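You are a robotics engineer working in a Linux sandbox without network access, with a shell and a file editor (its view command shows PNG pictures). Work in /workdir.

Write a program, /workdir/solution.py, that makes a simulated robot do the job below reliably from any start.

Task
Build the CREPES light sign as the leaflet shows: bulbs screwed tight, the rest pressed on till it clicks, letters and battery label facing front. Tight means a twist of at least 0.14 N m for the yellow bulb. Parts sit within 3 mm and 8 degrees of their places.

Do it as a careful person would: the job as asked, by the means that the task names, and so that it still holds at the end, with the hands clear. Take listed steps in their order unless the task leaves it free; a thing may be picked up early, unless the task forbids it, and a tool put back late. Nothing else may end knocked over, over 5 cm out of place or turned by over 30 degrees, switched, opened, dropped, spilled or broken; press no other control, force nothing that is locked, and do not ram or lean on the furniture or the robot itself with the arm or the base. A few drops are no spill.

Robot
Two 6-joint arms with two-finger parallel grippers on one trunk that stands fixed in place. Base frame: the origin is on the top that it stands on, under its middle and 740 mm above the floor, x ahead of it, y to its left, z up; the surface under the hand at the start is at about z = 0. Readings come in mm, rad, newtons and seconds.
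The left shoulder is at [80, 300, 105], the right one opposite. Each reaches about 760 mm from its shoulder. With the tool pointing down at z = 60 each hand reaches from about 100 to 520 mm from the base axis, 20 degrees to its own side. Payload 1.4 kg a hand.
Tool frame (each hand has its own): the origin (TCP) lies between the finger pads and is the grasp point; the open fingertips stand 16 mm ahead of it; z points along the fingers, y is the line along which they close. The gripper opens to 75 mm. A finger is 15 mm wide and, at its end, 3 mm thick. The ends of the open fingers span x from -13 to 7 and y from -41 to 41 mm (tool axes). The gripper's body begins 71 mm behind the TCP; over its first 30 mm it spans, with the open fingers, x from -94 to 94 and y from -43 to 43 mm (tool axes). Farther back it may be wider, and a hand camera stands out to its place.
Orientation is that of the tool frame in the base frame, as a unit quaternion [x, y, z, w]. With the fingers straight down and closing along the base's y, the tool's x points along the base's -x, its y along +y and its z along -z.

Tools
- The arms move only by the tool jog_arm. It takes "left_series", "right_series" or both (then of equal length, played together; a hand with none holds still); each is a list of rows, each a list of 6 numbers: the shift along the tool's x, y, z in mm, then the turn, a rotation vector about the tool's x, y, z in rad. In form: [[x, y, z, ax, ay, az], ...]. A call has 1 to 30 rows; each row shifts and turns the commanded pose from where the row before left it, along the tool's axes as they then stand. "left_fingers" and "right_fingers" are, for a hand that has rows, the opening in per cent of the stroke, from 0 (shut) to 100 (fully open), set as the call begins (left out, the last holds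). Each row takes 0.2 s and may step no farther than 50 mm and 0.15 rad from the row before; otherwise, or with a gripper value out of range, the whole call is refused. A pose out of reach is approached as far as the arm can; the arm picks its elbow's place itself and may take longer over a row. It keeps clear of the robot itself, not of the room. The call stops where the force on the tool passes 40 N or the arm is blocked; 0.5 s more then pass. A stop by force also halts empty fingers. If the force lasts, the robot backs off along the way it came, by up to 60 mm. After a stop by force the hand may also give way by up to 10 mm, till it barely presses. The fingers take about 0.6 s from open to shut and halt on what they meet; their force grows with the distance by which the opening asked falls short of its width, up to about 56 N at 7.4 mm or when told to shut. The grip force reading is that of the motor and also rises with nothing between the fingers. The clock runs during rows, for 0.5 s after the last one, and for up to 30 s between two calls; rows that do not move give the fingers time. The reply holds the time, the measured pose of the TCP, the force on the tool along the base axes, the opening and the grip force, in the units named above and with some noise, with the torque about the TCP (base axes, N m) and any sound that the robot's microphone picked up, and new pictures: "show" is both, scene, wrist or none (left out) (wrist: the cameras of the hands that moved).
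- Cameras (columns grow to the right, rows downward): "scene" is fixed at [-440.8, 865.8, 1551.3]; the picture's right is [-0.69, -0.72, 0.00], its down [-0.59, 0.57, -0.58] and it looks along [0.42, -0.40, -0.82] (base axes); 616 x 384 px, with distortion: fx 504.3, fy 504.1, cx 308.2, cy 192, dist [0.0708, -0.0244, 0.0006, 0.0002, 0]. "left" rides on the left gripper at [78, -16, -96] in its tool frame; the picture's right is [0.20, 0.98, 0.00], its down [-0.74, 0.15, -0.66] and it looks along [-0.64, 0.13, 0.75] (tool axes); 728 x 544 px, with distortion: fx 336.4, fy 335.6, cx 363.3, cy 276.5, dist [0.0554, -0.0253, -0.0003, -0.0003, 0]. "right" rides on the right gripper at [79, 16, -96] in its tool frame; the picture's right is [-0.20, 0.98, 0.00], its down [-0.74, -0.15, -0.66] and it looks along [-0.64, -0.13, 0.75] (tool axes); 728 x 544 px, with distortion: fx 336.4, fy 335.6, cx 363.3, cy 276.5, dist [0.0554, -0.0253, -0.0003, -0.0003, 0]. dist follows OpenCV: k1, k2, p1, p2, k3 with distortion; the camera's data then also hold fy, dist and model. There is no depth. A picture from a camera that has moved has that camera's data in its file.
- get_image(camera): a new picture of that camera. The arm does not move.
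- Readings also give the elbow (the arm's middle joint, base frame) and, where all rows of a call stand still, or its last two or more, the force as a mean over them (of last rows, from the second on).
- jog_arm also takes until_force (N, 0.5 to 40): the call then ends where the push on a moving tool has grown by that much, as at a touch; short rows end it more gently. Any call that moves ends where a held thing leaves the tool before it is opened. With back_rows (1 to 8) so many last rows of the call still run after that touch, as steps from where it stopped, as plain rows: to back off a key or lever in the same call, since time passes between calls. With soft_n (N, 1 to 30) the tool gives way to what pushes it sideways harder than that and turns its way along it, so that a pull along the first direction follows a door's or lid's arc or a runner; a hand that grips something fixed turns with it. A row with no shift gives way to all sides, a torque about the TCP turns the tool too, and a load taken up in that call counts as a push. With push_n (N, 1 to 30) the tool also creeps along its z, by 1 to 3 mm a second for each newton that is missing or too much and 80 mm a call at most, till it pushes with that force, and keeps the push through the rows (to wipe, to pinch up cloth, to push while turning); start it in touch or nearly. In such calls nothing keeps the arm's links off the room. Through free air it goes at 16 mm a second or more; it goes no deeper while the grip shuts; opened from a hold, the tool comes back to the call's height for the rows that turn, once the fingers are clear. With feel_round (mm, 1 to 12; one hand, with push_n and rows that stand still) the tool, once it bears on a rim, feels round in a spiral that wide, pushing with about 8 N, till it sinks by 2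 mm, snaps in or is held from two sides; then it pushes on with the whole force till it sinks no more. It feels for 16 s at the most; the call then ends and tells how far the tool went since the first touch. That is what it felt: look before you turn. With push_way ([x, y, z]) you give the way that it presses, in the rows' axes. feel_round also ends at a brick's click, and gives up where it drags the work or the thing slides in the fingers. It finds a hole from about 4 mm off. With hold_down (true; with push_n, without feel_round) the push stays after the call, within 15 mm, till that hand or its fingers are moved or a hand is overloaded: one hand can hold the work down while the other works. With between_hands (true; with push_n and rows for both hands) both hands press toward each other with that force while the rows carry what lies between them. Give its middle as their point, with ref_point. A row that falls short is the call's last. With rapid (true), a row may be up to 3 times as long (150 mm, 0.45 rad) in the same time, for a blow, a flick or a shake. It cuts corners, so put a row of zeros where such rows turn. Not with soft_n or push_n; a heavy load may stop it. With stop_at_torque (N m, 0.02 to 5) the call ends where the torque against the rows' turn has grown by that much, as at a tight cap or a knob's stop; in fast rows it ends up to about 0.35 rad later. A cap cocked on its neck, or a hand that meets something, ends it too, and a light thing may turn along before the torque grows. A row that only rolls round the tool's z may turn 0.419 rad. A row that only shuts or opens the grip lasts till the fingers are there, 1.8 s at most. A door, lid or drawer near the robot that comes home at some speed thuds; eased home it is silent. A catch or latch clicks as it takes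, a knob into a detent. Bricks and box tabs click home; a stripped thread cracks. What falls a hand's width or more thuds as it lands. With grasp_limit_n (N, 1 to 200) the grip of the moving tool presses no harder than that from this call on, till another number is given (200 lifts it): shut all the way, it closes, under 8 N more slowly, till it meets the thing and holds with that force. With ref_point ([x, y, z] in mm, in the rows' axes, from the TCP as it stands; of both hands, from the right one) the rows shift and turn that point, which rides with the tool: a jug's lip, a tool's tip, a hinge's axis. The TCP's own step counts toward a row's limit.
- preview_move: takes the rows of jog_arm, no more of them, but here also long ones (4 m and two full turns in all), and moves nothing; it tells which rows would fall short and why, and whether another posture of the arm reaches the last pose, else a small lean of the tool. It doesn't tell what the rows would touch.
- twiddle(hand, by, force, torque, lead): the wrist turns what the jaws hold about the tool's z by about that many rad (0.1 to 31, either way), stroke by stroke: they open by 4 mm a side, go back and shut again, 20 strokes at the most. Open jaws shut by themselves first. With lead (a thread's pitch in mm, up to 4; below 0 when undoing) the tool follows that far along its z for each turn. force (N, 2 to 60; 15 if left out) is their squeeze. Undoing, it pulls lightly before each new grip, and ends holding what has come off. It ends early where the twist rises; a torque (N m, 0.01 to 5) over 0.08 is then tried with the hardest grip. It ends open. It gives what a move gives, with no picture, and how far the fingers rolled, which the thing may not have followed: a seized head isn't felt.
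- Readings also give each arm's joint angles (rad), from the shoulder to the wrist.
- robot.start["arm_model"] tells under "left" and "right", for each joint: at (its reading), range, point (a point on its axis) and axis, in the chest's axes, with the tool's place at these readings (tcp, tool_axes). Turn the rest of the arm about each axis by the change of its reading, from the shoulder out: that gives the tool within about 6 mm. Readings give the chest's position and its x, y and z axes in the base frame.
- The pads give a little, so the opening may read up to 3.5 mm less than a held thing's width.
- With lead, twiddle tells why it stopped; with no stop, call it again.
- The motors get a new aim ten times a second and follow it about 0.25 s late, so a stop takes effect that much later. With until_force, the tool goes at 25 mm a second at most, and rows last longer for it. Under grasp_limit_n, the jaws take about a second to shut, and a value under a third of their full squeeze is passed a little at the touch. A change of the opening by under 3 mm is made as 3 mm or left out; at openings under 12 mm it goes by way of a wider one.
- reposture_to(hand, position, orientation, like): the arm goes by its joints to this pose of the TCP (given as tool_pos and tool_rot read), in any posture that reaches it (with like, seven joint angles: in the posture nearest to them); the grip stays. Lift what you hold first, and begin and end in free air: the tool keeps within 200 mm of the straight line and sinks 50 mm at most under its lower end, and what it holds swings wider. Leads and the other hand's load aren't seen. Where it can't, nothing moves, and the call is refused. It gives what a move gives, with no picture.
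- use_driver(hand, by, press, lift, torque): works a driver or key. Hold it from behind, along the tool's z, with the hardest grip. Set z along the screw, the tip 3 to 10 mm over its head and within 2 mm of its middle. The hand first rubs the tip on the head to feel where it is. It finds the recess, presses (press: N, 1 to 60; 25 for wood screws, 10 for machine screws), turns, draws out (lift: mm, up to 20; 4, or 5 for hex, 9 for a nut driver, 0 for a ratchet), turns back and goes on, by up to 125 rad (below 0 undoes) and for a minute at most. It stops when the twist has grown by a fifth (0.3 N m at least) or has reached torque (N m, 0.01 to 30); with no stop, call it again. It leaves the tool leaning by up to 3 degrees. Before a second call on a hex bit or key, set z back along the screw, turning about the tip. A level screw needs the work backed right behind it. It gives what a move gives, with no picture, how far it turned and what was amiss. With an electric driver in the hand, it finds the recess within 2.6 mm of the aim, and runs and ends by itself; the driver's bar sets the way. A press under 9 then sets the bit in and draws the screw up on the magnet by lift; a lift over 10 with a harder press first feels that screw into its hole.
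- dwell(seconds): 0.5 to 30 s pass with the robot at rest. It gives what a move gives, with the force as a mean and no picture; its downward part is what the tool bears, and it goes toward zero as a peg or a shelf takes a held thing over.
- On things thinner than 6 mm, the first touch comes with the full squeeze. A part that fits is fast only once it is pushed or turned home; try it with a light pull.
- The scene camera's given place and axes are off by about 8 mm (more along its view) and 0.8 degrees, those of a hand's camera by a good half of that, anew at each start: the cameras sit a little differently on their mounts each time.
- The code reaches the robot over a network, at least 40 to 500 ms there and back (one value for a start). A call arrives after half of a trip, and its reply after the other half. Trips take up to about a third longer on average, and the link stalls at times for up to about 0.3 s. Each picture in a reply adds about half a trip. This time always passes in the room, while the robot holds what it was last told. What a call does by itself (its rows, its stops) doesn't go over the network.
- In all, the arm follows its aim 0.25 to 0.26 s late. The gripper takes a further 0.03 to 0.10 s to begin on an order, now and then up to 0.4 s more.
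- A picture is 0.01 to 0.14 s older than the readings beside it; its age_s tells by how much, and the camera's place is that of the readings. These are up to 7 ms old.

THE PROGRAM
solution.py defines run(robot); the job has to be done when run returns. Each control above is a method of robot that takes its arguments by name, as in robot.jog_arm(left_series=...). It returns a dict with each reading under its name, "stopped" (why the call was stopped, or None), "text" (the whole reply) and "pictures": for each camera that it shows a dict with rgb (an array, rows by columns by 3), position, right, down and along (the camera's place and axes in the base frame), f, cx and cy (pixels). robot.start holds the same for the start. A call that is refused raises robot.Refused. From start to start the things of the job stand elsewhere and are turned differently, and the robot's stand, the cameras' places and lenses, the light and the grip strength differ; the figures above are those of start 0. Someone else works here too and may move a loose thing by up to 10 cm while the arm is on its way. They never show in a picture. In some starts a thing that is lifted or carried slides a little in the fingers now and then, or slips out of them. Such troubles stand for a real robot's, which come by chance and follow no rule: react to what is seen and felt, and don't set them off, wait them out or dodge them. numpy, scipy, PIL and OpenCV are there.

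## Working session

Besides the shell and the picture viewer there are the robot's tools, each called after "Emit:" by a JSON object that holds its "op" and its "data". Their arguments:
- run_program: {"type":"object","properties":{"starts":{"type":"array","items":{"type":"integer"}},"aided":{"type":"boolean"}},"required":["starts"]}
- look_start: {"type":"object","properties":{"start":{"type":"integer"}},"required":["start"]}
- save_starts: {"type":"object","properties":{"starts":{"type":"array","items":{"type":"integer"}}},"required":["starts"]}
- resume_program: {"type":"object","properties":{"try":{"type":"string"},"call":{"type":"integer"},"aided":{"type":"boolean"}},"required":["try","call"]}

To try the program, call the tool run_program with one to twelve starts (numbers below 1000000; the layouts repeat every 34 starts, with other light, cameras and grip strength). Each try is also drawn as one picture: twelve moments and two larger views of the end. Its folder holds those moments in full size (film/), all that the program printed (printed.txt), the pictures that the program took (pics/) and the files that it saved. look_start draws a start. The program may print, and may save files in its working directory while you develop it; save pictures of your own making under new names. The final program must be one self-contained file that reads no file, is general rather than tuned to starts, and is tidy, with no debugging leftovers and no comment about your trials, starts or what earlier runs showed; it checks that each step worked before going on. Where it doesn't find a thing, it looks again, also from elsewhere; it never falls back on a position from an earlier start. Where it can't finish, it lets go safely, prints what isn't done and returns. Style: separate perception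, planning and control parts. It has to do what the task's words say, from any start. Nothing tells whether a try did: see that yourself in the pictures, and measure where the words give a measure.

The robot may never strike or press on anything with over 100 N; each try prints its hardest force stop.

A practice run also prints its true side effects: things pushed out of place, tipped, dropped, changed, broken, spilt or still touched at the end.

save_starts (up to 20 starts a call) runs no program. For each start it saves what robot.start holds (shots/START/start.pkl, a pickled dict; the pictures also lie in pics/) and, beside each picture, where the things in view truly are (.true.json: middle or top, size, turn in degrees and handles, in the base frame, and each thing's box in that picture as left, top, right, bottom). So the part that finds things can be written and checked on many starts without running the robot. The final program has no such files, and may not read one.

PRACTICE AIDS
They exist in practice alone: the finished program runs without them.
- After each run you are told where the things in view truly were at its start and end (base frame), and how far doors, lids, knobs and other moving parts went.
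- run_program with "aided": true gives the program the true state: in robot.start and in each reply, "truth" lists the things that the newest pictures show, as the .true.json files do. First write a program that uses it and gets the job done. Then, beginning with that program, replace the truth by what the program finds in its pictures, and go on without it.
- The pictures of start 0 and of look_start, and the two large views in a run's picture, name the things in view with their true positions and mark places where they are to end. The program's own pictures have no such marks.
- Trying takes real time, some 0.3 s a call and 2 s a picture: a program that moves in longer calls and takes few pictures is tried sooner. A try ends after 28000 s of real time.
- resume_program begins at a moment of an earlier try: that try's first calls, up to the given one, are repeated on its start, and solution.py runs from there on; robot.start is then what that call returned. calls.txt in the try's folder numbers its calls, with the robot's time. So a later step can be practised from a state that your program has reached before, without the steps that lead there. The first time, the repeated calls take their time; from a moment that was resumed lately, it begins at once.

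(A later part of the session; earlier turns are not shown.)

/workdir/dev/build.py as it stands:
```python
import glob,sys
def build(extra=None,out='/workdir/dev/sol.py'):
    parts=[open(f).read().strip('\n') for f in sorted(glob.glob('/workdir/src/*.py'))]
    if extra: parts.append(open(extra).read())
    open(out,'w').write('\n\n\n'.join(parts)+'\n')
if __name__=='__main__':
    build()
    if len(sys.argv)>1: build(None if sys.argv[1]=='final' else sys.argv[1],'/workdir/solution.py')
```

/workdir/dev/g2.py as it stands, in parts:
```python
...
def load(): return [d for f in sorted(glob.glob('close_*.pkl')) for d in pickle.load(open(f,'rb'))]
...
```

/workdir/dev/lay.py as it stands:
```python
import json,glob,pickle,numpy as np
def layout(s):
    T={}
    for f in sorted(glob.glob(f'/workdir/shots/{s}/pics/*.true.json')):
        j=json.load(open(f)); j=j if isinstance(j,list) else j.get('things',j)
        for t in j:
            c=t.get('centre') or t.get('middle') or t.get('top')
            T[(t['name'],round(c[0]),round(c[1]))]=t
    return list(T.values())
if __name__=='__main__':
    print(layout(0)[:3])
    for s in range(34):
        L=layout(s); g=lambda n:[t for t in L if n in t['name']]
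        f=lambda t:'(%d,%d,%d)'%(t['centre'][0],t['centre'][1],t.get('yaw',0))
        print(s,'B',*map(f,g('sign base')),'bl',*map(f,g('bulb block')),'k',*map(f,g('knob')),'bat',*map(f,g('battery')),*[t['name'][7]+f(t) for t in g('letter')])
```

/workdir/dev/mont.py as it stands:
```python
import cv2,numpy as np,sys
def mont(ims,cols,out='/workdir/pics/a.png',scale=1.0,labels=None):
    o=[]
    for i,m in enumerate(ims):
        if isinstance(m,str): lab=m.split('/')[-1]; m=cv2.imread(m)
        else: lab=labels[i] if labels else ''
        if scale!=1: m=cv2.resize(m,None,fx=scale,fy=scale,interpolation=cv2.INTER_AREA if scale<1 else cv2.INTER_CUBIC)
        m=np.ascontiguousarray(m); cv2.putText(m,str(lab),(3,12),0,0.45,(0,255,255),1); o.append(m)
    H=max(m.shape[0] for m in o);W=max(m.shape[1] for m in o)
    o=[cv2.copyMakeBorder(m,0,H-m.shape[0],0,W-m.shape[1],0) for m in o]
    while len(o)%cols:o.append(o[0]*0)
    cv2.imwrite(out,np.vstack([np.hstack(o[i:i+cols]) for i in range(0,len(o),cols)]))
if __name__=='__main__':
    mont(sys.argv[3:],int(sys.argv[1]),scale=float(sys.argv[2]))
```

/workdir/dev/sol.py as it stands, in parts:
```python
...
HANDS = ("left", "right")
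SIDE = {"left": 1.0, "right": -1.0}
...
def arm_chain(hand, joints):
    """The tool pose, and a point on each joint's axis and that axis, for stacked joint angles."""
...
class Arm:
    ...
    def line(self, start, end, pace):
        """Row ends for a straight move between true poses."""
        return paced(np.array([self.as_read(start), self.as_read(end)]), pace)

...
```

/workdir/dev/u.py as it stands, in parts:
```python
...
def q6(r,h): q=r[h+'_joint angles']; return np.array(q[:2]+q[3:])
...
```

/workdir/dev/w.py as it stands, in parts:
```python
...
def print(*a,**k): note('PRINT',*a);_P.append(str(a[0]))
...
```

```bash
cd /workdir; cat dev/dry.py; cat dev/trace.py dev/sh.py; ls runs/012_start22; cut -c1-220 runs/012_start22/notes.txt | head -80
```

```text
"""dry run: python3 dry.py [-v] layouts... ; kinematic robot, true-pose eyes"""
from u import *
import sol,builtins,traceback,types
from lay import layout
V='-v' in sys.argv
W=types.SimpleNamespace()
def say(*a):
    W.log.append(' '.join(map(str,a)))
    if V: builtins.print('%4d'%W.robot.t,*a,flush=True)
sol.print=lambda *a:(W.bad.append(str(a[0])),say('PRINT',*a))
class Fake:
    class Refused(Exception): pass
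    def __init__(s):
        s.T={h:pose(turn(1,np.pi),[397,298*SIDE[h],132]) for h in HANDS};s.gap={h:75. for h in HANDS};s.t=0;s.n=0;s.pics=0;s.start=s.reply(None)
    def reply(s,stopped):
        o={'stopped':stopped,'pictures':{h:None for h in HANDS}}
        for h in HANDS: o.update({h+'_tool_pos':s.T[h][:3,3].copy(),h+'_tool_rot':Rotation.from_matrix(s.T[h][:3,:3]).as_quat(),h+'_finger_gap':s.gap[h]})
        return o
    def jog_arm(s,**kw):
        h=[h for h in HANDS if h+'_series' in kw][0];s.t+=.8;s.n+=1;s.pics+='show' in kw
        if h+'_fingers' in kw:
            g=kw[h+'_fingers']*.75;s.gap[h]=W.width-1 if g==0 and 'grasp_limit_n' in kw else g;s.t+=.7
        for r in kw[h+'_series']:
            new=s.T[h]@from_step(np.array(r));s.t+=.2
            if 'stop_at_torque' in kw:
                W.turned-=Rotation.from_matrix(new[:3,:3]@s.T[h][:3,:3].T).as_rotvec()[2]
                if W.turned>19: W.turned=19;return s.reply('the torque grew')
            s.T[h]=new;q=arm_joints(h,new)
            if joint_room(q)<-.05: W.warn.add('joint%d'%np.argmin(np.minimum(q-JOINT_LOW,JOINT_HIGH-q)));say('joint limit',h,np.degrees(q).round())
            if body_gap(h,q)<-3: W.warn.add('body');say('body',h,body_gap(h,q))
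        return s.reply(None)
def mount(s,arm):
    y=-SIDE[arm.hand];R=np.array([[-.2*y,.98,0],[-.74,-.15*y,-.66],[-.64,-.13*y,.75]]).T
    arm.mount=pose(Rotation.from_matrix(R).as_matrix(),[78,16*y,-96]);arm.mount_support=1
Eyes.find_mount=mount
class Pic:
    def __init__(s,arm): s.arm=arm;s.camera=arm.tool@arm.mount
    def pixels_of(s,p): return p
    def shows(s,p): return np.ones(len(p))
Eyes.picture=lambda s,arm:Pic(arm)
def survey(s):
    K=s.eyes.kinds;L=W.L;room=s.room;b=[t for t in L if 'sign base' in t['name']][0];C=s.rig.calibration
    C.values[-3:]=*b['centre'][:2],np.radians(b['yaw']);C.sightings=[None]
    for t in L:
        n=t['name'];c=t['centre'];T=on_table(c[0],c[1],np.radians(t['yaw']))
        k=K[n[7].upper()] if 'letter' in n else K['battery'] if 'battery' in n else K['knob'] if 'knob' in n else K['bulb'] if 'yellow' in n else None
        if k and room.lacks(k) and not any(norm(o.middle[:2]-c[:2])<10 for o in room.things): room.enter(Thing(k,T@k.rests[0]))
    for k in K.values():
        if room.lacks(k): W.warn.add('truth lacks '+k.name)
    H=cv2.dilate(truemap([t for t in L if 'block' not in t['name']]),disc(8))[::2,::2];lv=np.array(LEVELS+(TALLEST,))
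    room.ceiling[:]=lv[np.searchsorted(lv,np.minimum(H,TALLEST))];room.ceiling[:52]=TALLEST
    for arm in s.rig.arms.values(): s.mover.rise(arm,325)
    W.robot.t=100
Scout.survey=survey
Scout.look_round=lambda s,w,any_rest=False:say('look round',len(s.look(w)))
def find_lost(s):
    for t in list(s.room.lost):
        for arm in s.rig.arms.values(): s.mover.rise(arm,125.)
        s.look(Wish(table_points(t.middle,130,26),270));s.room.lost.remove(t);s.room.enter(Thing(t.kind,t.pose))
Scout.find_lost=find_lost
Eyes.find_nearby=lambda s,p,k,g,*a:(Fit(g,None,1.,99,99),g)
def label(s,p,frame):
    m=s.kinds['battery'].model.middle;true=frame@shift(*m)@pose(W.flip)@shift(*-m)
    if unit(p.camera[:3,3]-carry(true,[0,-14,56]))@-true[:3,1]>.2: W.flip=np.eye(3);return true
Eyes.read_label=label
def sight(s,arm,thing,source): thing.pose=source;return source
Mover.sight=sight;Mover.regard=lambda s,p:None
Fitter.locate=lambda s,p,seat:s.rig.calibration.base@seat.frame
Eyes.find_on_seat=lambda s,p,k,seat,place:-W.turned/19*11.5
def wrapm(cls,name,before):
    old=getattr(cls,name)
    def new(s,*a,**k): before(s,*a,**k);return old(s,*a,**k)
    setattr(cls,name,new)
def lean(T): return '%d'%np.degrees(np.arccos(np.clip(-T[2,2],-1,1)))
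def take(s,t,tr):
    W.width=tr.grip.width;W.turned=0;W.word+=tr.hand[0]+(lean(tr.grip.tool) if tr.station.seat else '')
    say('take',t.kind.name,tr.hand,t.middle.round(),lean(tr.source@tr.grip.tool),'->',tr.target[:3,3].round(),lean(tr.target@tr.grip.tool),'up' if tr.target[2,2]>.9 else 'lying')
wrapm(Mover,'take',take)
wrapm(Mover,'drag',lambda s,t,d:(say('drag',t.kind.name,d.hand,t.middle.round(),d.pull.round(),lean(d.tool)),setattr(W,'word',W.word+'~'+t.kind.name[0]+lean(d.tool))))
wrapm(Descent,'bear',lambda s,*a:setattr(s.arm.rig,'heard','snap'))
wrapm(Screwer,'turn',lambda s,arm,st,*a,**k:(setattr(W,'width',39),setattr(W,'word',W.word+'.')))
wrapm(Job,'fill',lambda s,seat:setattr(W,'word',W.word+' '+seat.kind[:2]+':'))
def dry(n,flip):
    W.__dict__.update(L=layout(n),robot=Fake(),log=[],bad=[],warn=set(),word='',turned=0,width=0,flip=turn(1,np.pi*flip));t=time.process_time()
    job=Job(W.robot)
    try: job.build()
    except Setback as x: W.bad.append('STOP '+str(x))
    except Exception: traceback.print_exc()
    left=[s.name for s in job.open_seats()]
    builtins.print(n,'OK' if not left else 'FAIL %s'%left,'%ds %dc %dp cpu%d'%(W.robot.t,W.robot.n,W.robot.pics,time.process_time()-t),W.word.replace('.......','*'),*W.warn,len(W.bad),*sorted(set(W.bad))[:3],flush=True)
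    return job
if __name__=='__main__':
    for n in [int(a) for a in sys.argv[1:] if a!='-v'] or range(34): dry(n%34,(n+n//34)%2)
from u import *
def trace(run,a,b):
    L=pickle.load(open(f'/workdir/runs/{run}/log.pkl','rb'));aim={h:tool(L[0][2],h) for h in HANDS}
    for i,(n,kw,o) in enumerate(L):
        for h in HANDS:
            if h+'_series' in kw or kw.get('hand')==h:
                old=aim[h]
                for r in kw.get(h+'_series',[]): aim[h]=aim[h]@from_step(np.array(r,float))
                T=tool(o,h)
                if a<=i<=b: print(i,n[:3],h[0],'%.1f'%o['time'],len(kw.get(h+'_series',[])),'cmd',(aim[h]-old)[:3,3].round(1),'pos',T[:3,3],'err',(T-aim[h])[:3,3].round(1),'dq',((arm_joints(h,T)-arm_joints(h,aim[h]))*57.3).round(1),'F',o[h+'_wrist_force'],{k:v for k,v in kw.items() if 'series' not in k and k not in('show','push_way')})
                if o['stopped'] or 'push_n' in kw or n!='jog_arm': aim[h]=T
if __name__=='__main__': trace(sys.argv[1],int(sys.argv[2]),int(sys.argv[3]))
from u import *
L=loadlog(sys.argv[1]);D={i:p['file'] for i,(n,kw,o) in enumerate(L) for h,p in o['pictures'].items()}
ims=[cv2.imread(D[int(i)])[:440] for i in sys.argv[4:]]
ims=[np.uint8(255*(m/255.)**.8) for m in ims]
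mont(ims,int(sys.argv[2]),scale=float(sys.argv[3]),labels=sys.argv[4:])
calls.txt
film
film.png
log.pkl
notes.txt
pics
printed.txt
solution.py
0 0s /workdir/runs/012_start22
4 13s look 420.00 ('left', [276.0, 149.0, 504.0])
6 22s look 420.00 ('left', [308.0, 277.0, 432.0])
7 29s look 420.00 ('left', [286.0, 245.0, 389.0])
8 32s look 420.00 ('left', [359.0, -25.0, 490.0])
10 40s look 420.00 ('right', [372.0, -0.0, 489.0])
11 44s look 420.00 ('right', [290.0, -267.0, 425.0])
12 48s look 420.00 ('right', [136.0, 70.0, 465.0])
13 51s look 420.00 ('right', [142.0, 77.0, 404.0])
13 51s   base right 0.79 1116
13 51s   base left 0.76 875
13 51s   base left 0.74 930
13 51s   base right 0.75 470
13 51s   base right 0.73 418
15 61s look 230.00 ('left', [282.0, 178.0, 282.0])
15 61s   base left 0.87 777
16 65s look 230.00 ('left', [320.0, 302.0, 250.0])
18 74s look 230.00 ('left', [315.0, 300.0, 258.0])
18 74s   base left 0.68 336
20 82s look 230.00 ('right', [254.0, -87.0, 246.0])
20 82s   base right 0.92 785
21 88s look 230.00 ('right', [273.0, -131.0, 256.0])
21 88s   base right 0.84 857
21 88s things bul(355,-249)1.7 S(496,0)1.3 C(483,396)1.2 P(576,304)0.9 E(272,385)0.8 bul(430,-232)0.8 bul(450,-309)0.7 bat(194,34)0.6 bul(376,-330)0.5 kno(648,-316)0.4 R(688,293)0.2
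21 88s PLAN bulb 1 [ 356. -249.   37.] r/24>[332. 153.  42.]u cpu 0.5
22 110s   sight bulb 0.72 116 [-1.6 -1.9 -2.3 -0.1  0.1 -0.1]
24 115s   took 37.70 [-0.6 -0.  -0.4 -0.2 -0.1 -0.1] F [0.6, 0.3, 0.9]
25 120s   held  [-0.9 -0.2  1.7  0.4 -0.2 -0.2] gap 37.70 0.85/111
25 120s   seat [-8.4 -2.2 48.5 -0.8 -0.3 -0. ] 0.80/369 moved [ 0.4 -0.2 -0.3] TRUE [318.0, 149.0, 123.0] yaw -16.0 tilt 1
27 123s   held  [-0.3 -0.1  1.2  0.5 -0.3 -0.2] gap 37.70 0.75/108
27 123s   seat [-2.3 -1.2 10.7 -0.1  0.1  0. ] 0.72/314 moved [-0.5 -0.2  0.5] TRUE [321.0, 155.0, 85.0] yaw -16.0 tilt 1
28 125s   held  [-1.  -0.3  1.6  0.3 -0.3 -0.1] gap 37.70 0.81/111
28 125s   seat [ 1.6 -0.6 14.5  0.2 -0.2  0. ] 0.72/312 moved [-1.  -0.8 -0.2] TRUE [322.0, 158.0, 89.0] yaw -16.0 tilt 0
29 127s   held  [-1.  -0.2  1.7  0.4 -0.3 -0.2] gap 37.70 0.81/108
29 127s   seat [-1.4  0.2  9.   0.   0.5 -0. ] 0.73/317 moved [-0.9 -1.1  0.6] TRUE [320.0, 156.0, 84.0] yaw -16.0 tilt 1
30 129s   held  [-0.9 -0.3  1.6  0.3 -0.3 -0.1] gap 37.70 0.81/108
30 129s   seat [ 0.8  1.6 14.   0.4 -0.4  0. ] 0.72/307 moved [-0.5  0.1 -0. ] TRUE [320.0, 158.0, 89.0] yaw -16.0 tilt 0
31 131s   held  [-0.1 -0.   1.   0.5 -0.2 -0.2] gap 37.70 0.76/108
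31 131s   seat [-1.2 -0.3  9.4 -0.3  0.3  0. ] 0.71/308 moved [-0.5 -0.5  0.1] TRUE [321.0, 157.0, 84.0] yaw -16.0 tilt 1
32 133s   sink [ 0.  -1.  -0.4 -0.2  0.  -0.1] [1.0, 2.7, 1.8]
36 145s   seat  0.76/295 moved [ 1.1 -0.8 -0.1] 
36 145s   bulb left 10.93 0.92/66 TRUE [322.0, 158.0, 74.0] yaw -16.0 tilt 0
41 158s   turn 12.00 46 225 deg False tq [0.0, 0.1, 0.04] F [2.7, -1.6, 0.0] gf 12.7
46 173s   turn 12.00 46 225 deg False tq [-0.05, -0.02, 0.04] F [1.1, -1.3, 1.6] gf 11.7
51 188s   turn 12.00 46 225 deg False tq [-0.01, 0.02, 0.04] F [0.4, -0.4, 2.4] gf 11.4
56 204s   turn 12.00 46 225 deg False tq [0.05, 0.15, 0.08] F [0.2, -1.1, 4.3] gf 10.3
60 217s   REPLY stopped in row 10 (left hand): the torque grew by the amount asked; the commanded pose is now the measured one
61 218s   turn 12.00 46 185 deg True tq [-0.09, 0.04, -0.2] F [-0.8, 2.3, -0.4] gf 14.4
64 223s   REPLY stopped in row 4 (left hand): the torque grew by the amount asked; the commanded pose is now the measured one
65 224s   turn 28.00 46 5 deg True tq [0.02, 0.05, -0.1] F [-0.3, 1.6, 0.0] gf 23.8
66 225s   seat  0.88/601 moved [ 0.2 -0.5  0.6] 
66 225s   bulb left 0.59 0.96/69 TRUE [322.0, 158.0, 63.0] yaw -16.0 tilt 0
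66 225s DONE bulb 1
66 225s PLAN letter 4 (P) [576. 305.  13.] cpu 0.4
67 231s   sight P 0.81 204 [ 2.7  0.9  4.4  0.3 -0.5  0.4]
69 238s   dragged left [-76.6 -92.4   0. ] 20.00
71 241s look 273.00 ('left', [402.0, 198.0, 249.0])
71 241s things P(525,215)0.7
71 241s PLAN letter 4 (P) [525. 216.  13.] l/100>[162. 109.  16.]l r/70>[120. 120.   0.]u r/28>[415.  11.  62.]u cpu 1.9
72 247s   sight P 0.73 172 [-0.1 -0.8  0.1  0.1 -0.1  0.1]
75 252s   took 49.40 [ 0.5  0.  -1.1 -0.   0.   0. ] F [1.0, 0.3, 1.6]
76 258s   held  [ 2.   0.1  0.2  0.3 -0.1  1.1] gap 49.40 0.70/171
79 262s   put
79 262s PLAN letter 4 (P) [119. 119.  13.] r/65>[ 160. -120.    0.]u l/28>[415.  12.  62.]u cpu 1.5
81 272s   sight P 0.79 184 [-3.9  6.1 -2.3  0.5  1.3  0.2]
84 277s   took 45.00 [-0.5  0.  -0.9 -0.   0.1 -0. ] F [-1.5, 1.6, -0.4]
85 282s   held  [-1.8 -0.3 -0.4 -0.4 -0.1 -0.1] gap 45.00 0.19/41 0.28/68 0.28/66 0.29/60 0.24/46 0.28/68 0.24/48
86 284s   REPLY the right forearm leant on something, up to 19 N
87 286s   REPLY the right forearm leant on something, up to 18 N
88 287s   put
88 287s PLAN letter 4 (P) [ 159. -121.   44.] l/28>[415.  12.  62.]u cpu 0.5
90 298s   sight P 0.16 34 [  2.  -12.4  -0.1   0.1   0.   -9. ]
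90 298s PRINT letter 4 (P): the P is not where it was
91 304s look 273.00 ('left', [75.0, -76.0, 341.0])
91 304s things
93 312s look 273.00 ('right', [211.0, -125.0, 362.0])
93 312s things P(167,-134)0.3
93 312s PLAN letter 4 (P) [ 168. -134.   13.] l/55>[120. -60.   0.]u r/28>[415.  12.  62.]u cpu 1.5
95 322s   sight P 0.01 2 [ 9.7  0.5  4.1  0.  -0.2  0. ]
95 322s PRINT letter 4 (P): the P is not where it was
```

View /workdir/runs/012_start22/film.png

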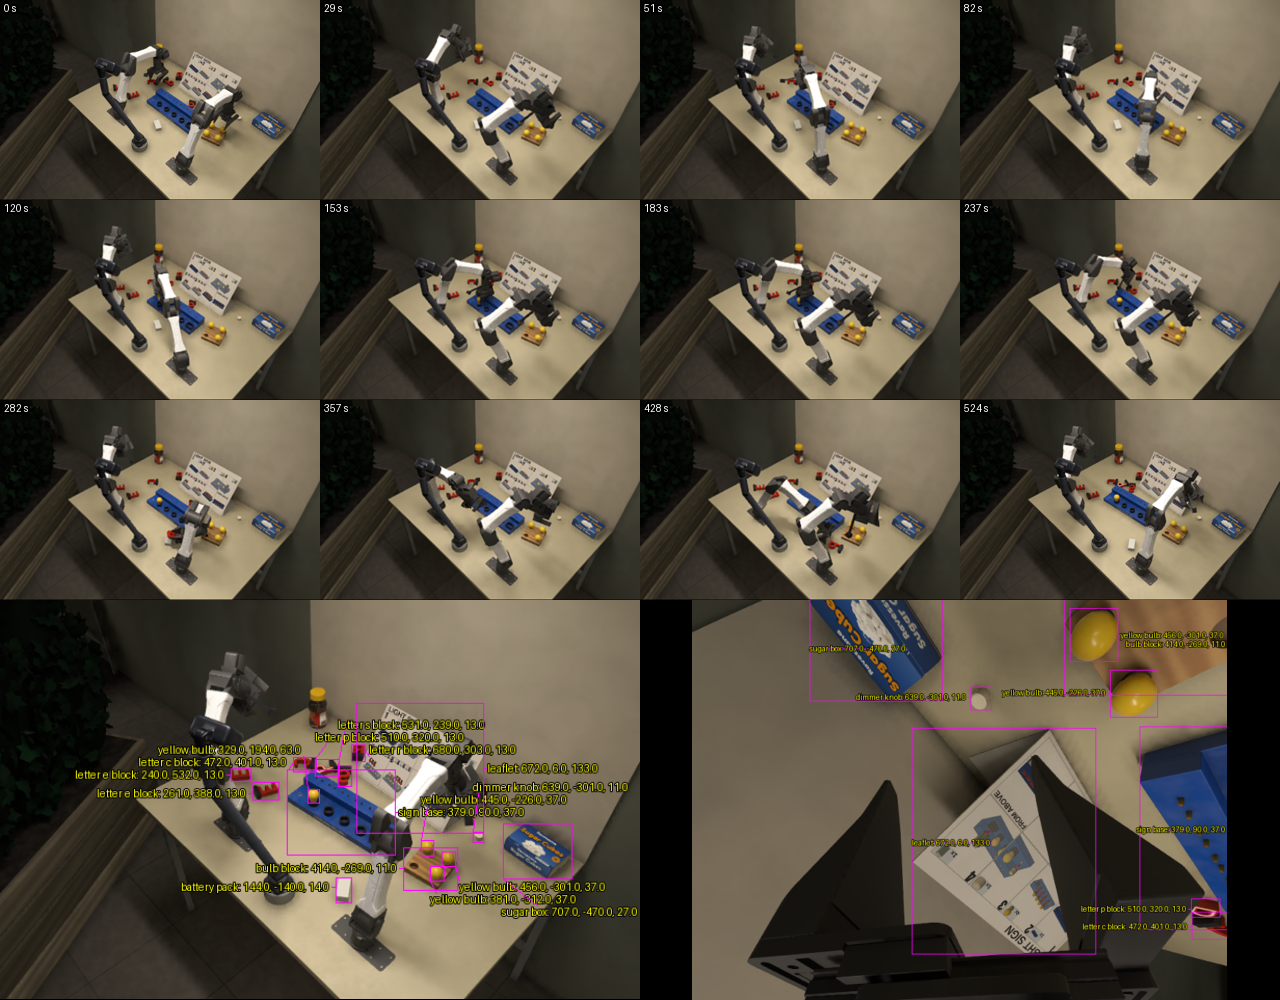

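```bash
cd /workdir; cut -c1-200 runs/012_start22/notes.txt | tail -n +81 | head -70; cd dev; python3 trace.py 012_start22 79 88; cat u.py lay.py
```

```text
98 332s look 273.00 ('right', [109.0, -135.0, 267.0])
98 332s things
99 336s look 273.00 ('right', [228.0, -99.0, 337.0])
99 336s things
101 344s look 273.00 ('left', [113.0, -136.0, 245.0])
101 344s things
102 348s look 416.00 ('left', [222.0, 81.0, 379.0])
102 348s things
104 358s look 416.00 ('left', [250.0, 66.0, 340.0])
104 358s things
105 361s look 416.00 ('left', [264.0, -19.0, 481.0])
105 361s things P(150,-174)0.3
105 361s PLAN letter 4 (P) [ 150. -175.   13.] l/55>[120. -60.   0.]u r/28>[415.  12.  62.]u cpu 1.3
107 371s   REPLY the left forearm leant on something, up to 13 N | stopped in row 14 (right hand): the arm was blocked; the commanded pose is now the measured one
107 371s PRINT letter 4 (P): a move was cut short: stopped in row 14 (right hand): the arm was blocked; the commanded pose is now the measured one
107 371s PLAN letter 4 (P) [ 150. -175.   13.] l/80>[ 200. -223.   16.]l r/60>[220. -80.   0.]u r/28>[415.  12.  62.]u cpu 1.8
107 371s PRINT letter 4 (P): no free way for the left arm
107 371s PLAN letter 4 (P) [ 150. -175.   13.] l/90>[ 202. -109.   16.]l l/70>[540. 280.   0.]u l/28>[415.  12.  62.]u cpu 1.4
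107 371s PRINT letter 4 (P): no free way for the left arm
107 371s PLAN letter 4 (P) [ 150. -175.   13.] r/120>[ 251. -302.   16.]l r/55>[200. 180.   0.]u r/28>[415.  12.  62.]u cpu 1.8
109 384s   sight P 0.58 97 [ -4.7   1.3   5.5  -0.9 -13.9   1.5]
112 390s   took 49.10 [-0.2  0.  -0.7 -0.  -0.2 -0. ] F [-1.5, -0.8, -0.6]
113 392s   held SLID [ 4.1 -0.1  1.6 -0.  26.9 -1.4] gap 49.10 0.29/54 0.32/57 0.78/149 0.32/57 0.78/149 0.32/57 0.32/57
116 400s   put
116 400s PLAN letter 4 (P) [ 241. -256.   13.] r/55>[240. 120.   0.]u r/28>[415.  12.  62.]u cpu 0.5
117 407s   sight P 0.79 196 [-4.7  2.4 -2.1  0.3 -0.2  0.2]
118 409s   REPLY stopped in row 5 (right hand): the force on the tool passed its limit at 46 N (the readings are from after the stop); the commanded pose is now the measured one
120 411s PRINT letter 4 (P): the P was not gripped
120 411s PLAN letter 4 (P) [ 246. -256.   15.] r/60>[ 560. -280.    0.]u r/28>[415.  12.  62.]u cpu 0.5
121 413s   sight P 0.76 159 [ 1.2  0.8 -1.1 -0.2 -0.3  0.2]
122 415s   REPLY stopped in row 5 (right hand): the force on the tool passed its limit at 61 N (the readings are from after the stop); the commanded pose is now the measured one
124 417s PRINT letter 4 (P): the P was not gripped
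124 417s PLAN letter 4 (P) [ 245. -257.   15.] l/50>[540. 280.   0.]u l/28>[415.  12.  62.]u cpu 0.5
127 430s   RESUME
128 430s   sight P 0.72 147 [ 3.5  9.  -7.3  1.2  0.1  0.3]
132 436s   took 45.00 [ 2.4  0.  -3.3 -0.   1.  -0. ] F [-0.7, 1.2, 0.4]
134 444s   held  [-0.   0.2 -0.4  0.4 -0.7 -0.1] gap 45.20 0.34/65 0.35/54 0.39/79 0.35/55 0.35/55 0.34/71 0.44/56
137 448s   put
137 448s PLAN letter 4 (P) [548. 274.  44.] l/28>[415.  12.  62.]u cpu 0.4
138 454s   sight P 0.06 20 [ 5.6 12.7  0.1  0.1  0.   4.2]
138 454s PRINT letter 4 (P): the P is not where it was
140 459s look 273.00 ('left', [537.0, 286.0, 349.0])
140 459s things
141 463s look 273.00 ('left', [342.0, 366.0, 357.0])
141 463s things
143 474s look 273.00 ('left', [476.0, 315.0, 395.0])
143 474s things P(545,232)0.3*
143 474s PLAN letter 4 (P) [545. 232.  13.] cpu 0.5
144 483s   sight P 0.34 97 [ 4.5  1.6  3.3 -0.1 -0.5 -0.4]
144 483s PRINT letter 4 (P): the P has turned out to be the E
146 491s look 420.00 ('right', [281.0, -293.0, 343.0])
146 491s things
148 500s look 420.00 ('right', [278.0, -207.0, 380.0])
148 500s things
150 507s look 420.00 ('left', [131.0, 1.0, 395.0])
150 507s things
151 512s look 420.00 ('left', [333.0, 179.0, 333.0])
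151 512s things
152 515s look 420.00 ('left', [385.0, 356.0, 340.0])
152 515s things
154 524s CAP
154 524s real 1310.13 cpu 59.15
79 jog l 262.2 2 cmd [ 3.9 -3.1 44.8] pos [158.  117.   64.3] err [ 1.6 -1.1  0.3] dq [-0.3  0.3 -0.4  0.1 -0.1  0.4] F [-0.4, 0.5, -0.6] {}
80 jog l 267.4 15 cmd [118.2 268.5 309.7] pos [274.3 386.3 376.3] err [-0.3 -0.3  2.6] dq [ 0.7  0.6 -1.4  1.   1.1  0.8] F [-0.4, 0.3, 1.3] {}
81 jog r 272.4 21 cmd [-188.3  537.4 -309.7] pos [ 67.4 130.1  57.7] err [-1.  -0.6  0.5] dq [-0.  -0.2  0.1 -0.  -0.4 -0.2] F [0.3, -2.0, -1.2] {'right_fingers': 90.66666666666667}
82 jog r 274.3 5 cmd [ 21.9  -3.  -31. ] pos [ 88.3 127.4  26.1] err [-2.  -0.3 -0. ] dq [ 0.1  0.7 -1.1  1.2 -0.4  0.7] F [-0.6, 2.4, -0.3] {}
83 jog r 275.2 1 cmd [2.  0.3 0. ] pos [ 90.8 127.8  25.3] err [-1.5 -0.2 -0.9] dq [ 0.1  0.8 -1.2  1.2 -0.2  0.8] F [0.1, 3.2, 0.6] {}
84 jog r 277.0 1 cmd [0. 0. 0.] pos [ 90.5 128.4  25.1] err [-1.8  0.4 -1.1] dq [ 0.1  0.7 -0.9  0.7 -0.3  0.3] F [-1.5, 1.6, -0.4] {'grasp_limit_n': 45.0, 'right_fingers': 0.0}
85 jog r 282.1 22 cmd [  69.8 -251.9   66.8] pos [ 159.3 -123.9   92.6] err [-2.7  0.1 -0.4] dq [ 0.4 -0.7  0.5 -0.5  0.3  0.8] F [1.2, -0.1, -1.4] {}
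86 jog r 284.3 5 cmd [ -0.8   0.9 -22.1] pos [ 160.6 -123.2   76.6] err [-0.6 -0.1  5.6] dq [ 0.  -1.3 -0.1  1.3  0.2  0.6] F [-1.3, 0.1, 3.5] {}
87 jog r 285.8 1 cmd [0. 0. 0.] pos [ 160.8 -123.4   77.4] err [-0.4 -0.3  6.4] dq [ 0.  -1.4 -0.3  1.6  0.4  0.6] F [-0.8, -0.5, 0.6] {'right_fingers': 90.66666666666667}
88 jog r 286.9 2 cmd [ 27.2 -26.2  24.9] pos [ 191.2 -147.1   95.4] err [ 2.7  2.1 -0.5] dq [ 0.2  0.2 -0.5 -0.3 -0.4  0.7] F [-0.9, 0.3, 0.4] {}
import sys,pickle,json,time,glob; sys.path.insert(0,'/workdir/dev')
import build; build.build()
from sol import *
from mont import mont
np.set_printoptions(precision=2,suppress=True,linewidth=170)
def loadpic(path):
    j=json.load(open(path[:-4]+'.json')); j['rgb']=cv2.imread(path)[...,::-1]; return j
def q6(r,h): q=r[h+'_joint angles']; return np.array(q[:2]+q[3:])
def tool(r,h): return pose(Rotation.from_quat(r[h+'_tool_rot']).as_matrix(),r[h+'_tool_pos'])
def shots(log):
    L=pickle.load(open(log,'rb'));last=None
    for n,kw,o in L:
        if 'left_tool_pos' in o: last=o
        for h,p in (o.get('pictures') or {}).items(): yield h,p,last
def draw(pic,items,zoom=1,gamma=0.75,crop=None):
    im=np.uint8(255*(np.clip(pic.rgb[...,::-1],0,255)/255.)**gamma)
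    im[pic.hidden>0]=im[pic.hidden>0]*0.8+[0,0,30]
    im=cv2.resize(im,None,fx=zoom,fy=zoom,interpolation=cv2.INTER_CUBIC)
    for k,(m,T) in enumerate(items):
        c=Contour(m,T,pic)
        if not len(c.points): continue
        _,px,n=c.in_picture(T,pic); off,st=c.match(pic,px,n,1.5)
        for p,o,s in zip((px+.5)*zoom-.5,off,st):
            cv2.circle(im,(int(round(p[0])),int(round(p[1]))),0 if zoom<2 else 1,(0,255,0) if s>0.15 and abs(o)<1.5 else (255,0,255),-1)
    if crop is not None: im=im[max(0,int(crop[1]*zoom)):int(crop[3]*zoom),max(0,int(crop[0]*zoom)):int(crop[2]*zoom)]
    return im
def deg(s): s=np.array(s,float).copy(); s[...,3:]*=57.296; return s
def loadlog(run):
    """log entries with a loader for their pictures"""
    L=pickle.load(open(f'/workdir/runs/{run}/log.pkl','rb'));files={h:sorted(glob.glob(f'/workdir/runs/{run}/pics/*_{h}.png'),key=lambda f:int(f.split('/')[-1].split('_')[0])) for h in('left','right','scene')}
    for n,kw,o in L:
        for h,p in o['pictures'].items(): p['file']=files[h].pop(0)
    return L
def withrgb(p): return {**p,'rgb':cv2.imread(p['file'])[...,::-1]}
def truemap(L,G=np.eye(4)):
    H=np.zeros(MAP_SHAPE,np.int16)
    for t in L:
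        if any(w in t['name'] for w in('leaflet','jar','sugar','bulb block')):
            c=t['centre'];T=G@on_table(c[0],c[1],np.radians(t['yaw']));g=np.mgrid[-.5:.5:300j,-.5:.5:150j].reshape(2,-1).T;z=np.ones(len(g))
            if 'jar' in t['name']: z=1.*(np.hypot(*g.T)<.5)
            if 'leaflet' in t['name']: z=np.clip((g[:,1]+.5)*1.8,0.02,1)
            stamp_points(H,carry(T,np.c_[g,z]*t['size']))
    return H
def mapim(room,H=None,spots=True):
    h=room.heights();im=cv2.applyColorMap(np.uint8(np.clip(h,0,300)*.85),cv2.COLORMAP_TURBO);im[h==0]=255;im[h>=900]=90
    im[(h==0)&(room.unexplained()>0)]=215
    if H is not None: im[cv2.morphologyEx(np.uint8(H>1),cv2.MORPH_GRADIENT,disc(1))>0]=(255,0,255)
    if spots:
        for p,d in room.free_spots(None): r,c=map_cells(p);cv2.circle(im,(int(c),int(r)),3,(0,160,0),-1)
    return np.ascontiguousarray(im[::-1,::-1][30:430,20:620])
import json,glob,pickle,numpy as np
def layout(s):
    T={}
    for f in sorted(glob.glob(f'/workdir/shots/{s}/pics/*.true.json')):
        j=json.load(open(f)); j=j if isinstance(j,list) else j.get('things',j)
        for t in j:
            c=t.get('centre') or t.get('middle') or t.get('top')
            T[(t['name'],round(c[0]),round(c[1]))]=t
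    return list(T.values())
if __name__=='__main__':
    print(layout(0)[:3])
    for s in range(34):
        L=layout(s); g=lambda n:[t for t in L if n in t['name']]
        f=lambda t:'(%d,%d,%d)'%(t['centre'][0],t['centre'][1],t.get('yaw',0))
        print(s,'B',*map(f,g('sign base')),'bl',*map(f,g('bulb block')),'k',*map(f,g('knob')),'bat',*map(f,g('battery')),*[t['name'][7]+f(t) for t in g('letter')])
```

```bash
cd /workdir/dev; cat > /tmp/a.py <<'E'
from u import *
from lay import layout
L=pickle.load(open('/workdir/runs/012_start22/log.pkl','rb'))
for t in layout(22): print(t['name'],t['centre'],t['size'],t['yaw'])
for i,h in ((75,'left'),(77,'left'),(84,'right'),(85,'right'),(86,'right'),(104,'left'),(106,'left'),(107,'left'),(107,'right'),(112,'right'),(114,'right'),(118,'right'),(122,'right'),(132,'left')):
    o=L[i][2];q=q6(o,h);T,P,A=arm_chain(h,q)
    print(i,h,np.degrees(q).round(),'elb',P[2].round(),'kn',P[3].round(),'wr',P[4].round(),'tcp',T[:3,3].round(),'z',T[:3,2].round(2),'x',T[:3,0].round(2),o[h+'_wrist_force'])
E
cp /tmp/a.py a.py; python3 a.py; python3 -c "
import pickle
L=pickle.load(open('/workdir/runs/012_start22/log.pkl','rb'))
prev={}
for i,(n,kw,o) in enumerate(L):
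    for t in o.get('truth',[]):
        if any(w in t['name'] for w in ('base','bulb block','battery','letter c','letter s','letter p')):
            c=t['centre'];p=prev.get(t['name'])
            if p is None or max(abs(a-b) for a,b in zip(c,p))>3: print(i,t['name'],c,t['yaw'],t['tilt'])
            prev[t['name']]=c
"
```

```text
sign base [362.0, 50.0, 37.0] [420.0, 150.0, 73.0] -90.0
yellow bulb [351.0, -245.0, 37.0] [39.0, 39.0, 66.0] -75.0
yellow bulb [425.0, -225.0, 37.0] [39.0, 39.0, 66.0] -75.0
yellow bulb [371.0, -318.0, 37.0] [39.0, 39.0, 66.0] -75.0
yellow bulb [444.0, -299.0, 37.0] [39.0, 39.0, 66.0] -75.0
dimmer knob [639.0, -301.0, 11.0] [28.0, 28.0, 21.0] -46.0
battery pack [189.0, 38.0, 14.0] [40.0, 28.0, 75.0] 151.0
letter c block [473.0, 398.0, 13.0] [50.0, 30.0, 87.0] -142.0
letter r block [680.0, 303.0, 13.0] [50.0, 30.0, 87.0] 128.0
letter e block [240.0, 532.0, 13.0] [50.0, 30.0, 87.0] 59.0
letter p block [566.0, 307.0, 13.0] [50.0, 30.0, 87.0] 1.0
letter e block [261.0, 388.0, 13.0] [50.0, 30.0, 87.0] 72.0
letter s block [490.0, 6.0, 13.0] [50.0, 30.0, 87.0] -68.0
bulb block [398.0, -272.0, 11.0] [124.0, 124.0, 22.0] -75.0
sugar box [707.0, -470.0, 27.0] [170.0, 112.0, 54.0] -95.0
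leaflet [672.0, 6.0, 133.0] [420.0, 193.0, 265.0] -92.0
75 left [-2. 45. 68. 69. 84. 92.] elb [266. 308. 292.] kn [515. 317. 254.] wr [513. 317. 180.] tcp [512. 257.  19.] z [-0.03 -0.1  -0.99] x [ 0.08 -0.99  0.1 ] [1.0, 0.3, 1.6]
77 left [ 52.   3. 127.  56.  86.  38.] elb [ 81. 273. 369.] kn [220.  95. 256.] wr [215. 102. 182.] tcp [152. 119.  23.] z [-0.12  0.04 -0.99] x [-0.96  0.24  0.13] [1.7, -0.3, 5.3]
84 right [ 92.  43.  69.  76. 118. 107.] elb [  55. -101.  299.] kn [ 48. 148. 264.] wr [ 49. 138. 191.] tcp [ 91. 128.  25.] z [ 0.48 -0.11 -0.87] x [-0.85  0.2  -0.49] [-1.5, 1.6, -0.4]
85 right [ 15.  20. 130.  79.  40.  36.] elb [ 165. -272.  354.] kn [ 336. -226.  173.] wr [ 282. -240.  124.] tcp [ 160. -124.   93.] z [-0.66  0.62 -0.43] x [-0.29  0.32  0.9 ] [1.2, -0.1, -1.4]
86 right [ 15.  23. 130.  76.  40.  36.] elb [ 180. -267.  347.] kn [ 338. -225.  155.] wr [ 284. -239.  106.] tcp [ 161. -123.   76.] z [-0.67  0.61 -0.42] x [-0.28  0.32  0.91] [-1.3, 0.1, 3.5]
104 left [  78.  -13.  103.   66.  112. -104.] elb [ 52. 338. 362.] kn [102.  98. 422.] wr [108.  68. 355.] tcp [221.  24. 233.] z [ 0.44 -0.29 -0.85] x [0.9  0.11 0.43] [0.4, 0.7, -0.1]
106 left [ 80.  34.  32.  87. 110. -19.] elb [ 90. 134. 323.] kn [125. -63. 476.] wr [131. -95. 410.] tcp [ 205. -112.  256.] z [ 0.41 -0.35 -0.84] x [ 0.15  0.94 -0.32] [-0.2, -2.6, 1.7]
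107 left [ 89.  25.  56.  76. 124.  55.] elb [ 62. 167. 344.] kn [ 66. -67. 438.] wr [ 66. -95. 370.] tcp [ 129. -131.  214.] z [ 0.56 -0.31 -0.77] x [-0.68  0.35 -0.64] [-0.1, -0.2, 0.1]
107 right [-27. -20.  69.  83.  91.  58.] elb [  -4. -267.  352.] kn [ 123. -332.  560.] wr [ 172. -358.  511.] tcp [ 285. -378.  383.] z [ 0.65 -0.36 -0.66] x [ 0.1   0.91 -0.4 ] [0.3, 0.3, -0.9]
112 right [ 11.   0. 139.  57.  69.  53.] elb [  81. -296.  369.] kn [ 283. -257.  222.] wr [ 262. -261.  151.] tcp [ 179. -183.   22.] z [-0.33  0.3  -0.89] x [-0.63  0.64  0.45] [-1.5, -0.8, -0.6]
114 right [ -9.  -9. 137.  53.  91.  67.] elb [  38. -296.  366.] kn [ 265. -333.  262.] wr [ 264. -333.  188.] tcp [ 250. -292.   22.] z [-0.02 -0.01 -1.  ] x [-0.24  0.97 -0.01] [-0.5, 0.0, -0.2]
118 right [ 58.  17. 125.  74. 116. -44.] elb [ 112. -218.  357.] kn [218. -52. 200.] wr [194. -89. 141.] tcp [ 222. -233.   51.] z [ 0.08 -0.69 -0.72] x [ 0.31 -0.67  0.68] [-0.3, -0.2, 0.0]
122 right [ 55.  12. 126.  65. 111. -45.] elb [ 103. -238.  363.] kn [221. -67. 220.] wr [205. -91. 152.] tcp [ 230. -212.   32.] z [ 0.09 -0.51 -0.86] x [ 0.22 -0.83  0.52] [0.5, 1.4, 4.3]
132 left [71. 38. 87. 10. 87. -3.] elb [120. 128. 313.] kn [198. -94. 222.] wr [ 215. -144.  170.] tcp [ 239. -227.   21.] z [ 0.19 -0.68 -0.71] x [-0.18  0.68 -0.71] [-0.7, 1.2, 0.4]
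0 sign base [362.0, 50.0, 37.0] -90.0 0
0 battery pack [189.0, 38.0, 14.0] 151.0 90
0 letter c block [473.0, 398.0, 13.0] -142.0 94
0 letter p block [566.0, 307.0, 13.0] 1.0 94
0 letter s block [490.0, 6.0, 13.0] -68.0 94
0 bulb block [398.0, -272.0, 11.0] -75.0 0
68 letter p block [516.0, 220.0, 15.0] 1.0 90
76 letter p block [114.0, 124.0, 35.0] -105.0 95
77 letter p block [113.0, 124.0, 13.0] -104.0 94
85 battery pack [157.0, -100.0, 14.0] 126.0 90
85 letter p block [165.0, -132.0, 68.0] -134.0 51
86 letter p block [167.0, -131.0, 52.0] -134.0 51
87 letter p block [165.0, -128.0, 36.0] -156.0 58
95 letter p block [149.0, -155.0, 32.0] -133.0 69
113 letter p block [239.0, -252.0, 54.0] -164.0 67
114 letter p block [240.0, -252.0, 14.0] -165.0 93
118 battery pack [146.0, -139.0, 14.0] 128.0 90
133 sign base [379.0, 89.0, 37.0] -85.0 0
133 letter p block [463.0, -70.0, 89.0] -81.0 72
133 letter s block [504.0, 17.0, 13.0] -81.0 94
133 bulb block [414.0, -269.0, 11.0] -82.0 0
134 letter p block [533.0, 288.0, 74.0] 30.0 5
134 letter s block [525.0, 245.0, 13.0] -52.0 94
135 letter s block [531.0, 239.0, 13.0] -52.0 94
136 letter p block [510.0, 320.0, 13.0] 70.0 94
```

```bash
cd /workdir; ls runs/012_start22/film; python3 - <<'E'
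import cv2,glob,numpy as np
f=sorted(glob.glob('runs/012_start22/film/*'))
im=[cv2.imread(x) for x in f]
print([i.shape for i in im])
a=np.hstack([cv2.resize(im[k][40:384,120:480],None,fx=1.5,fy=1.5,interpolation=cv2.INTER_CUBIC) for k in (8,9,10)])
cv2.imwrite('pics/a.png',np.uint8(255*(a/255.)**.7))
E
```

```text
00_0s.png
01_29s.png
02_51s.png
03_82s.png
04_120s.png
05_153s.png
06_183s.png
07_237s.png
08_282s.png
09_357s.png
10_428s.png
11_524s.png
[(400, 640, 3), (400, 640, 3), (400, 640, 3), (400, 640, 3), (400, 640, 3), (400, 640, 3), (400, 640, 3), (400, 640, 3), (400, 640, 3), (400, 640, 3), (400, 640, 3), (400, 640, 3)]
```

```bash
cd /workdir/dev; cat > a.py <<'E'
from u import *
ims=[]
for s in (0,7,13,22):
    S=pickle.load(open(f'/workdir/shots/{s}/start.pkl','rb'));p=S['pictures']['scene'];z=4
    im=np.uint8(255*(p['rgb'][...,::-1]/255.)**.55);im=cv2.resize(im,None,fx=z,fy=z,interpolation=cv2.INTER_CUBIC)
    R=np.array([p['right'],p['down'],p['along']])
    def px(P):
        c=(np.atleast_2d(P)-p['position'])@R.T;u=c[:,:2]/c[:,2:];r=(u**2).sum(1,keepdims=True);u=u*(1+p['dist'][0]*r+p['dist'][1]*r*r)
        return ((u*p['f']+[p['cx'],p['cy']]+.5)*z).astype(int),p['f']*z/c[:,2]
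    for h in HANDS:
        T,P,A=arm_chain(h,q6(S,h));xp=-SIDE[h]*A[4]
        pts,sc=px(np.vstack([P[:5],T[:3,3],P[4]-xp*80]))
        for k in range(5): cv2.line(im,tuple(pts[k].tolist()),tuple(pts[k+1].tolist()),(0,255,0),1)
        cv2.line(im,tuple(pts[4].tolist()),tuple(pts[6].tolist()),(0,0,255),1)
        for k in (2,3,4,6): cv2.circle(im,tuple(pts[k].tolist()),int(sc[k]*35),(0,255,255),1)
        c=px(P[3])[0][0];ims.append(cv2.copyMakeBorder(im,300,300,300,300,0)[c[1]+300-150:c[1]+300+300,c[0]+300-230:c[0]+300+170])
mont(ims,4,scale=.85)
E
python3 a.py; cat mont.py
```

```text
import cv2,numpy as np,sys
def mont(ims,cols,out='/workdir/pics/a.png',scale=1.0,labels=None):
    o=[]
    for i,m in enumerate(ims):
        if isinstance(m,str): lab=m.split('/')[-1]; m=cv2.imread(m)
        else: lab=labels[i] if labels else ''
        if scale!=1: m=cv2.resize(m,None,fx=scale,fy=scale,interpolation=cv2.INTER_AREA if scale<1 else cv2.INTER_CUBIC)
        m=np.ascontiguousarray(m); cv2.putText(m,str(lab),(3,12),0,0.45,(0,255,255),1); o.append(m)
    H=max(m.shape[0] for m in o);W=max(m.shape[1] for m in o)
    o=[cv2.copyMakeBorder(m,0,H-m.shape[0],0,W-m.shape[1],0) for m in o]
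    while len(o)%cols:o.append(o[0]*0)
    cv2.imwrite(out,np.vstack([np.hstack(o[i:i+cols]) for i in range(0,len(o),cols)]))
if __name__=='__main__':
    mont(sys.argv[3:],int(sys.argv[1]),scale=float(sys.argv[2]))
```

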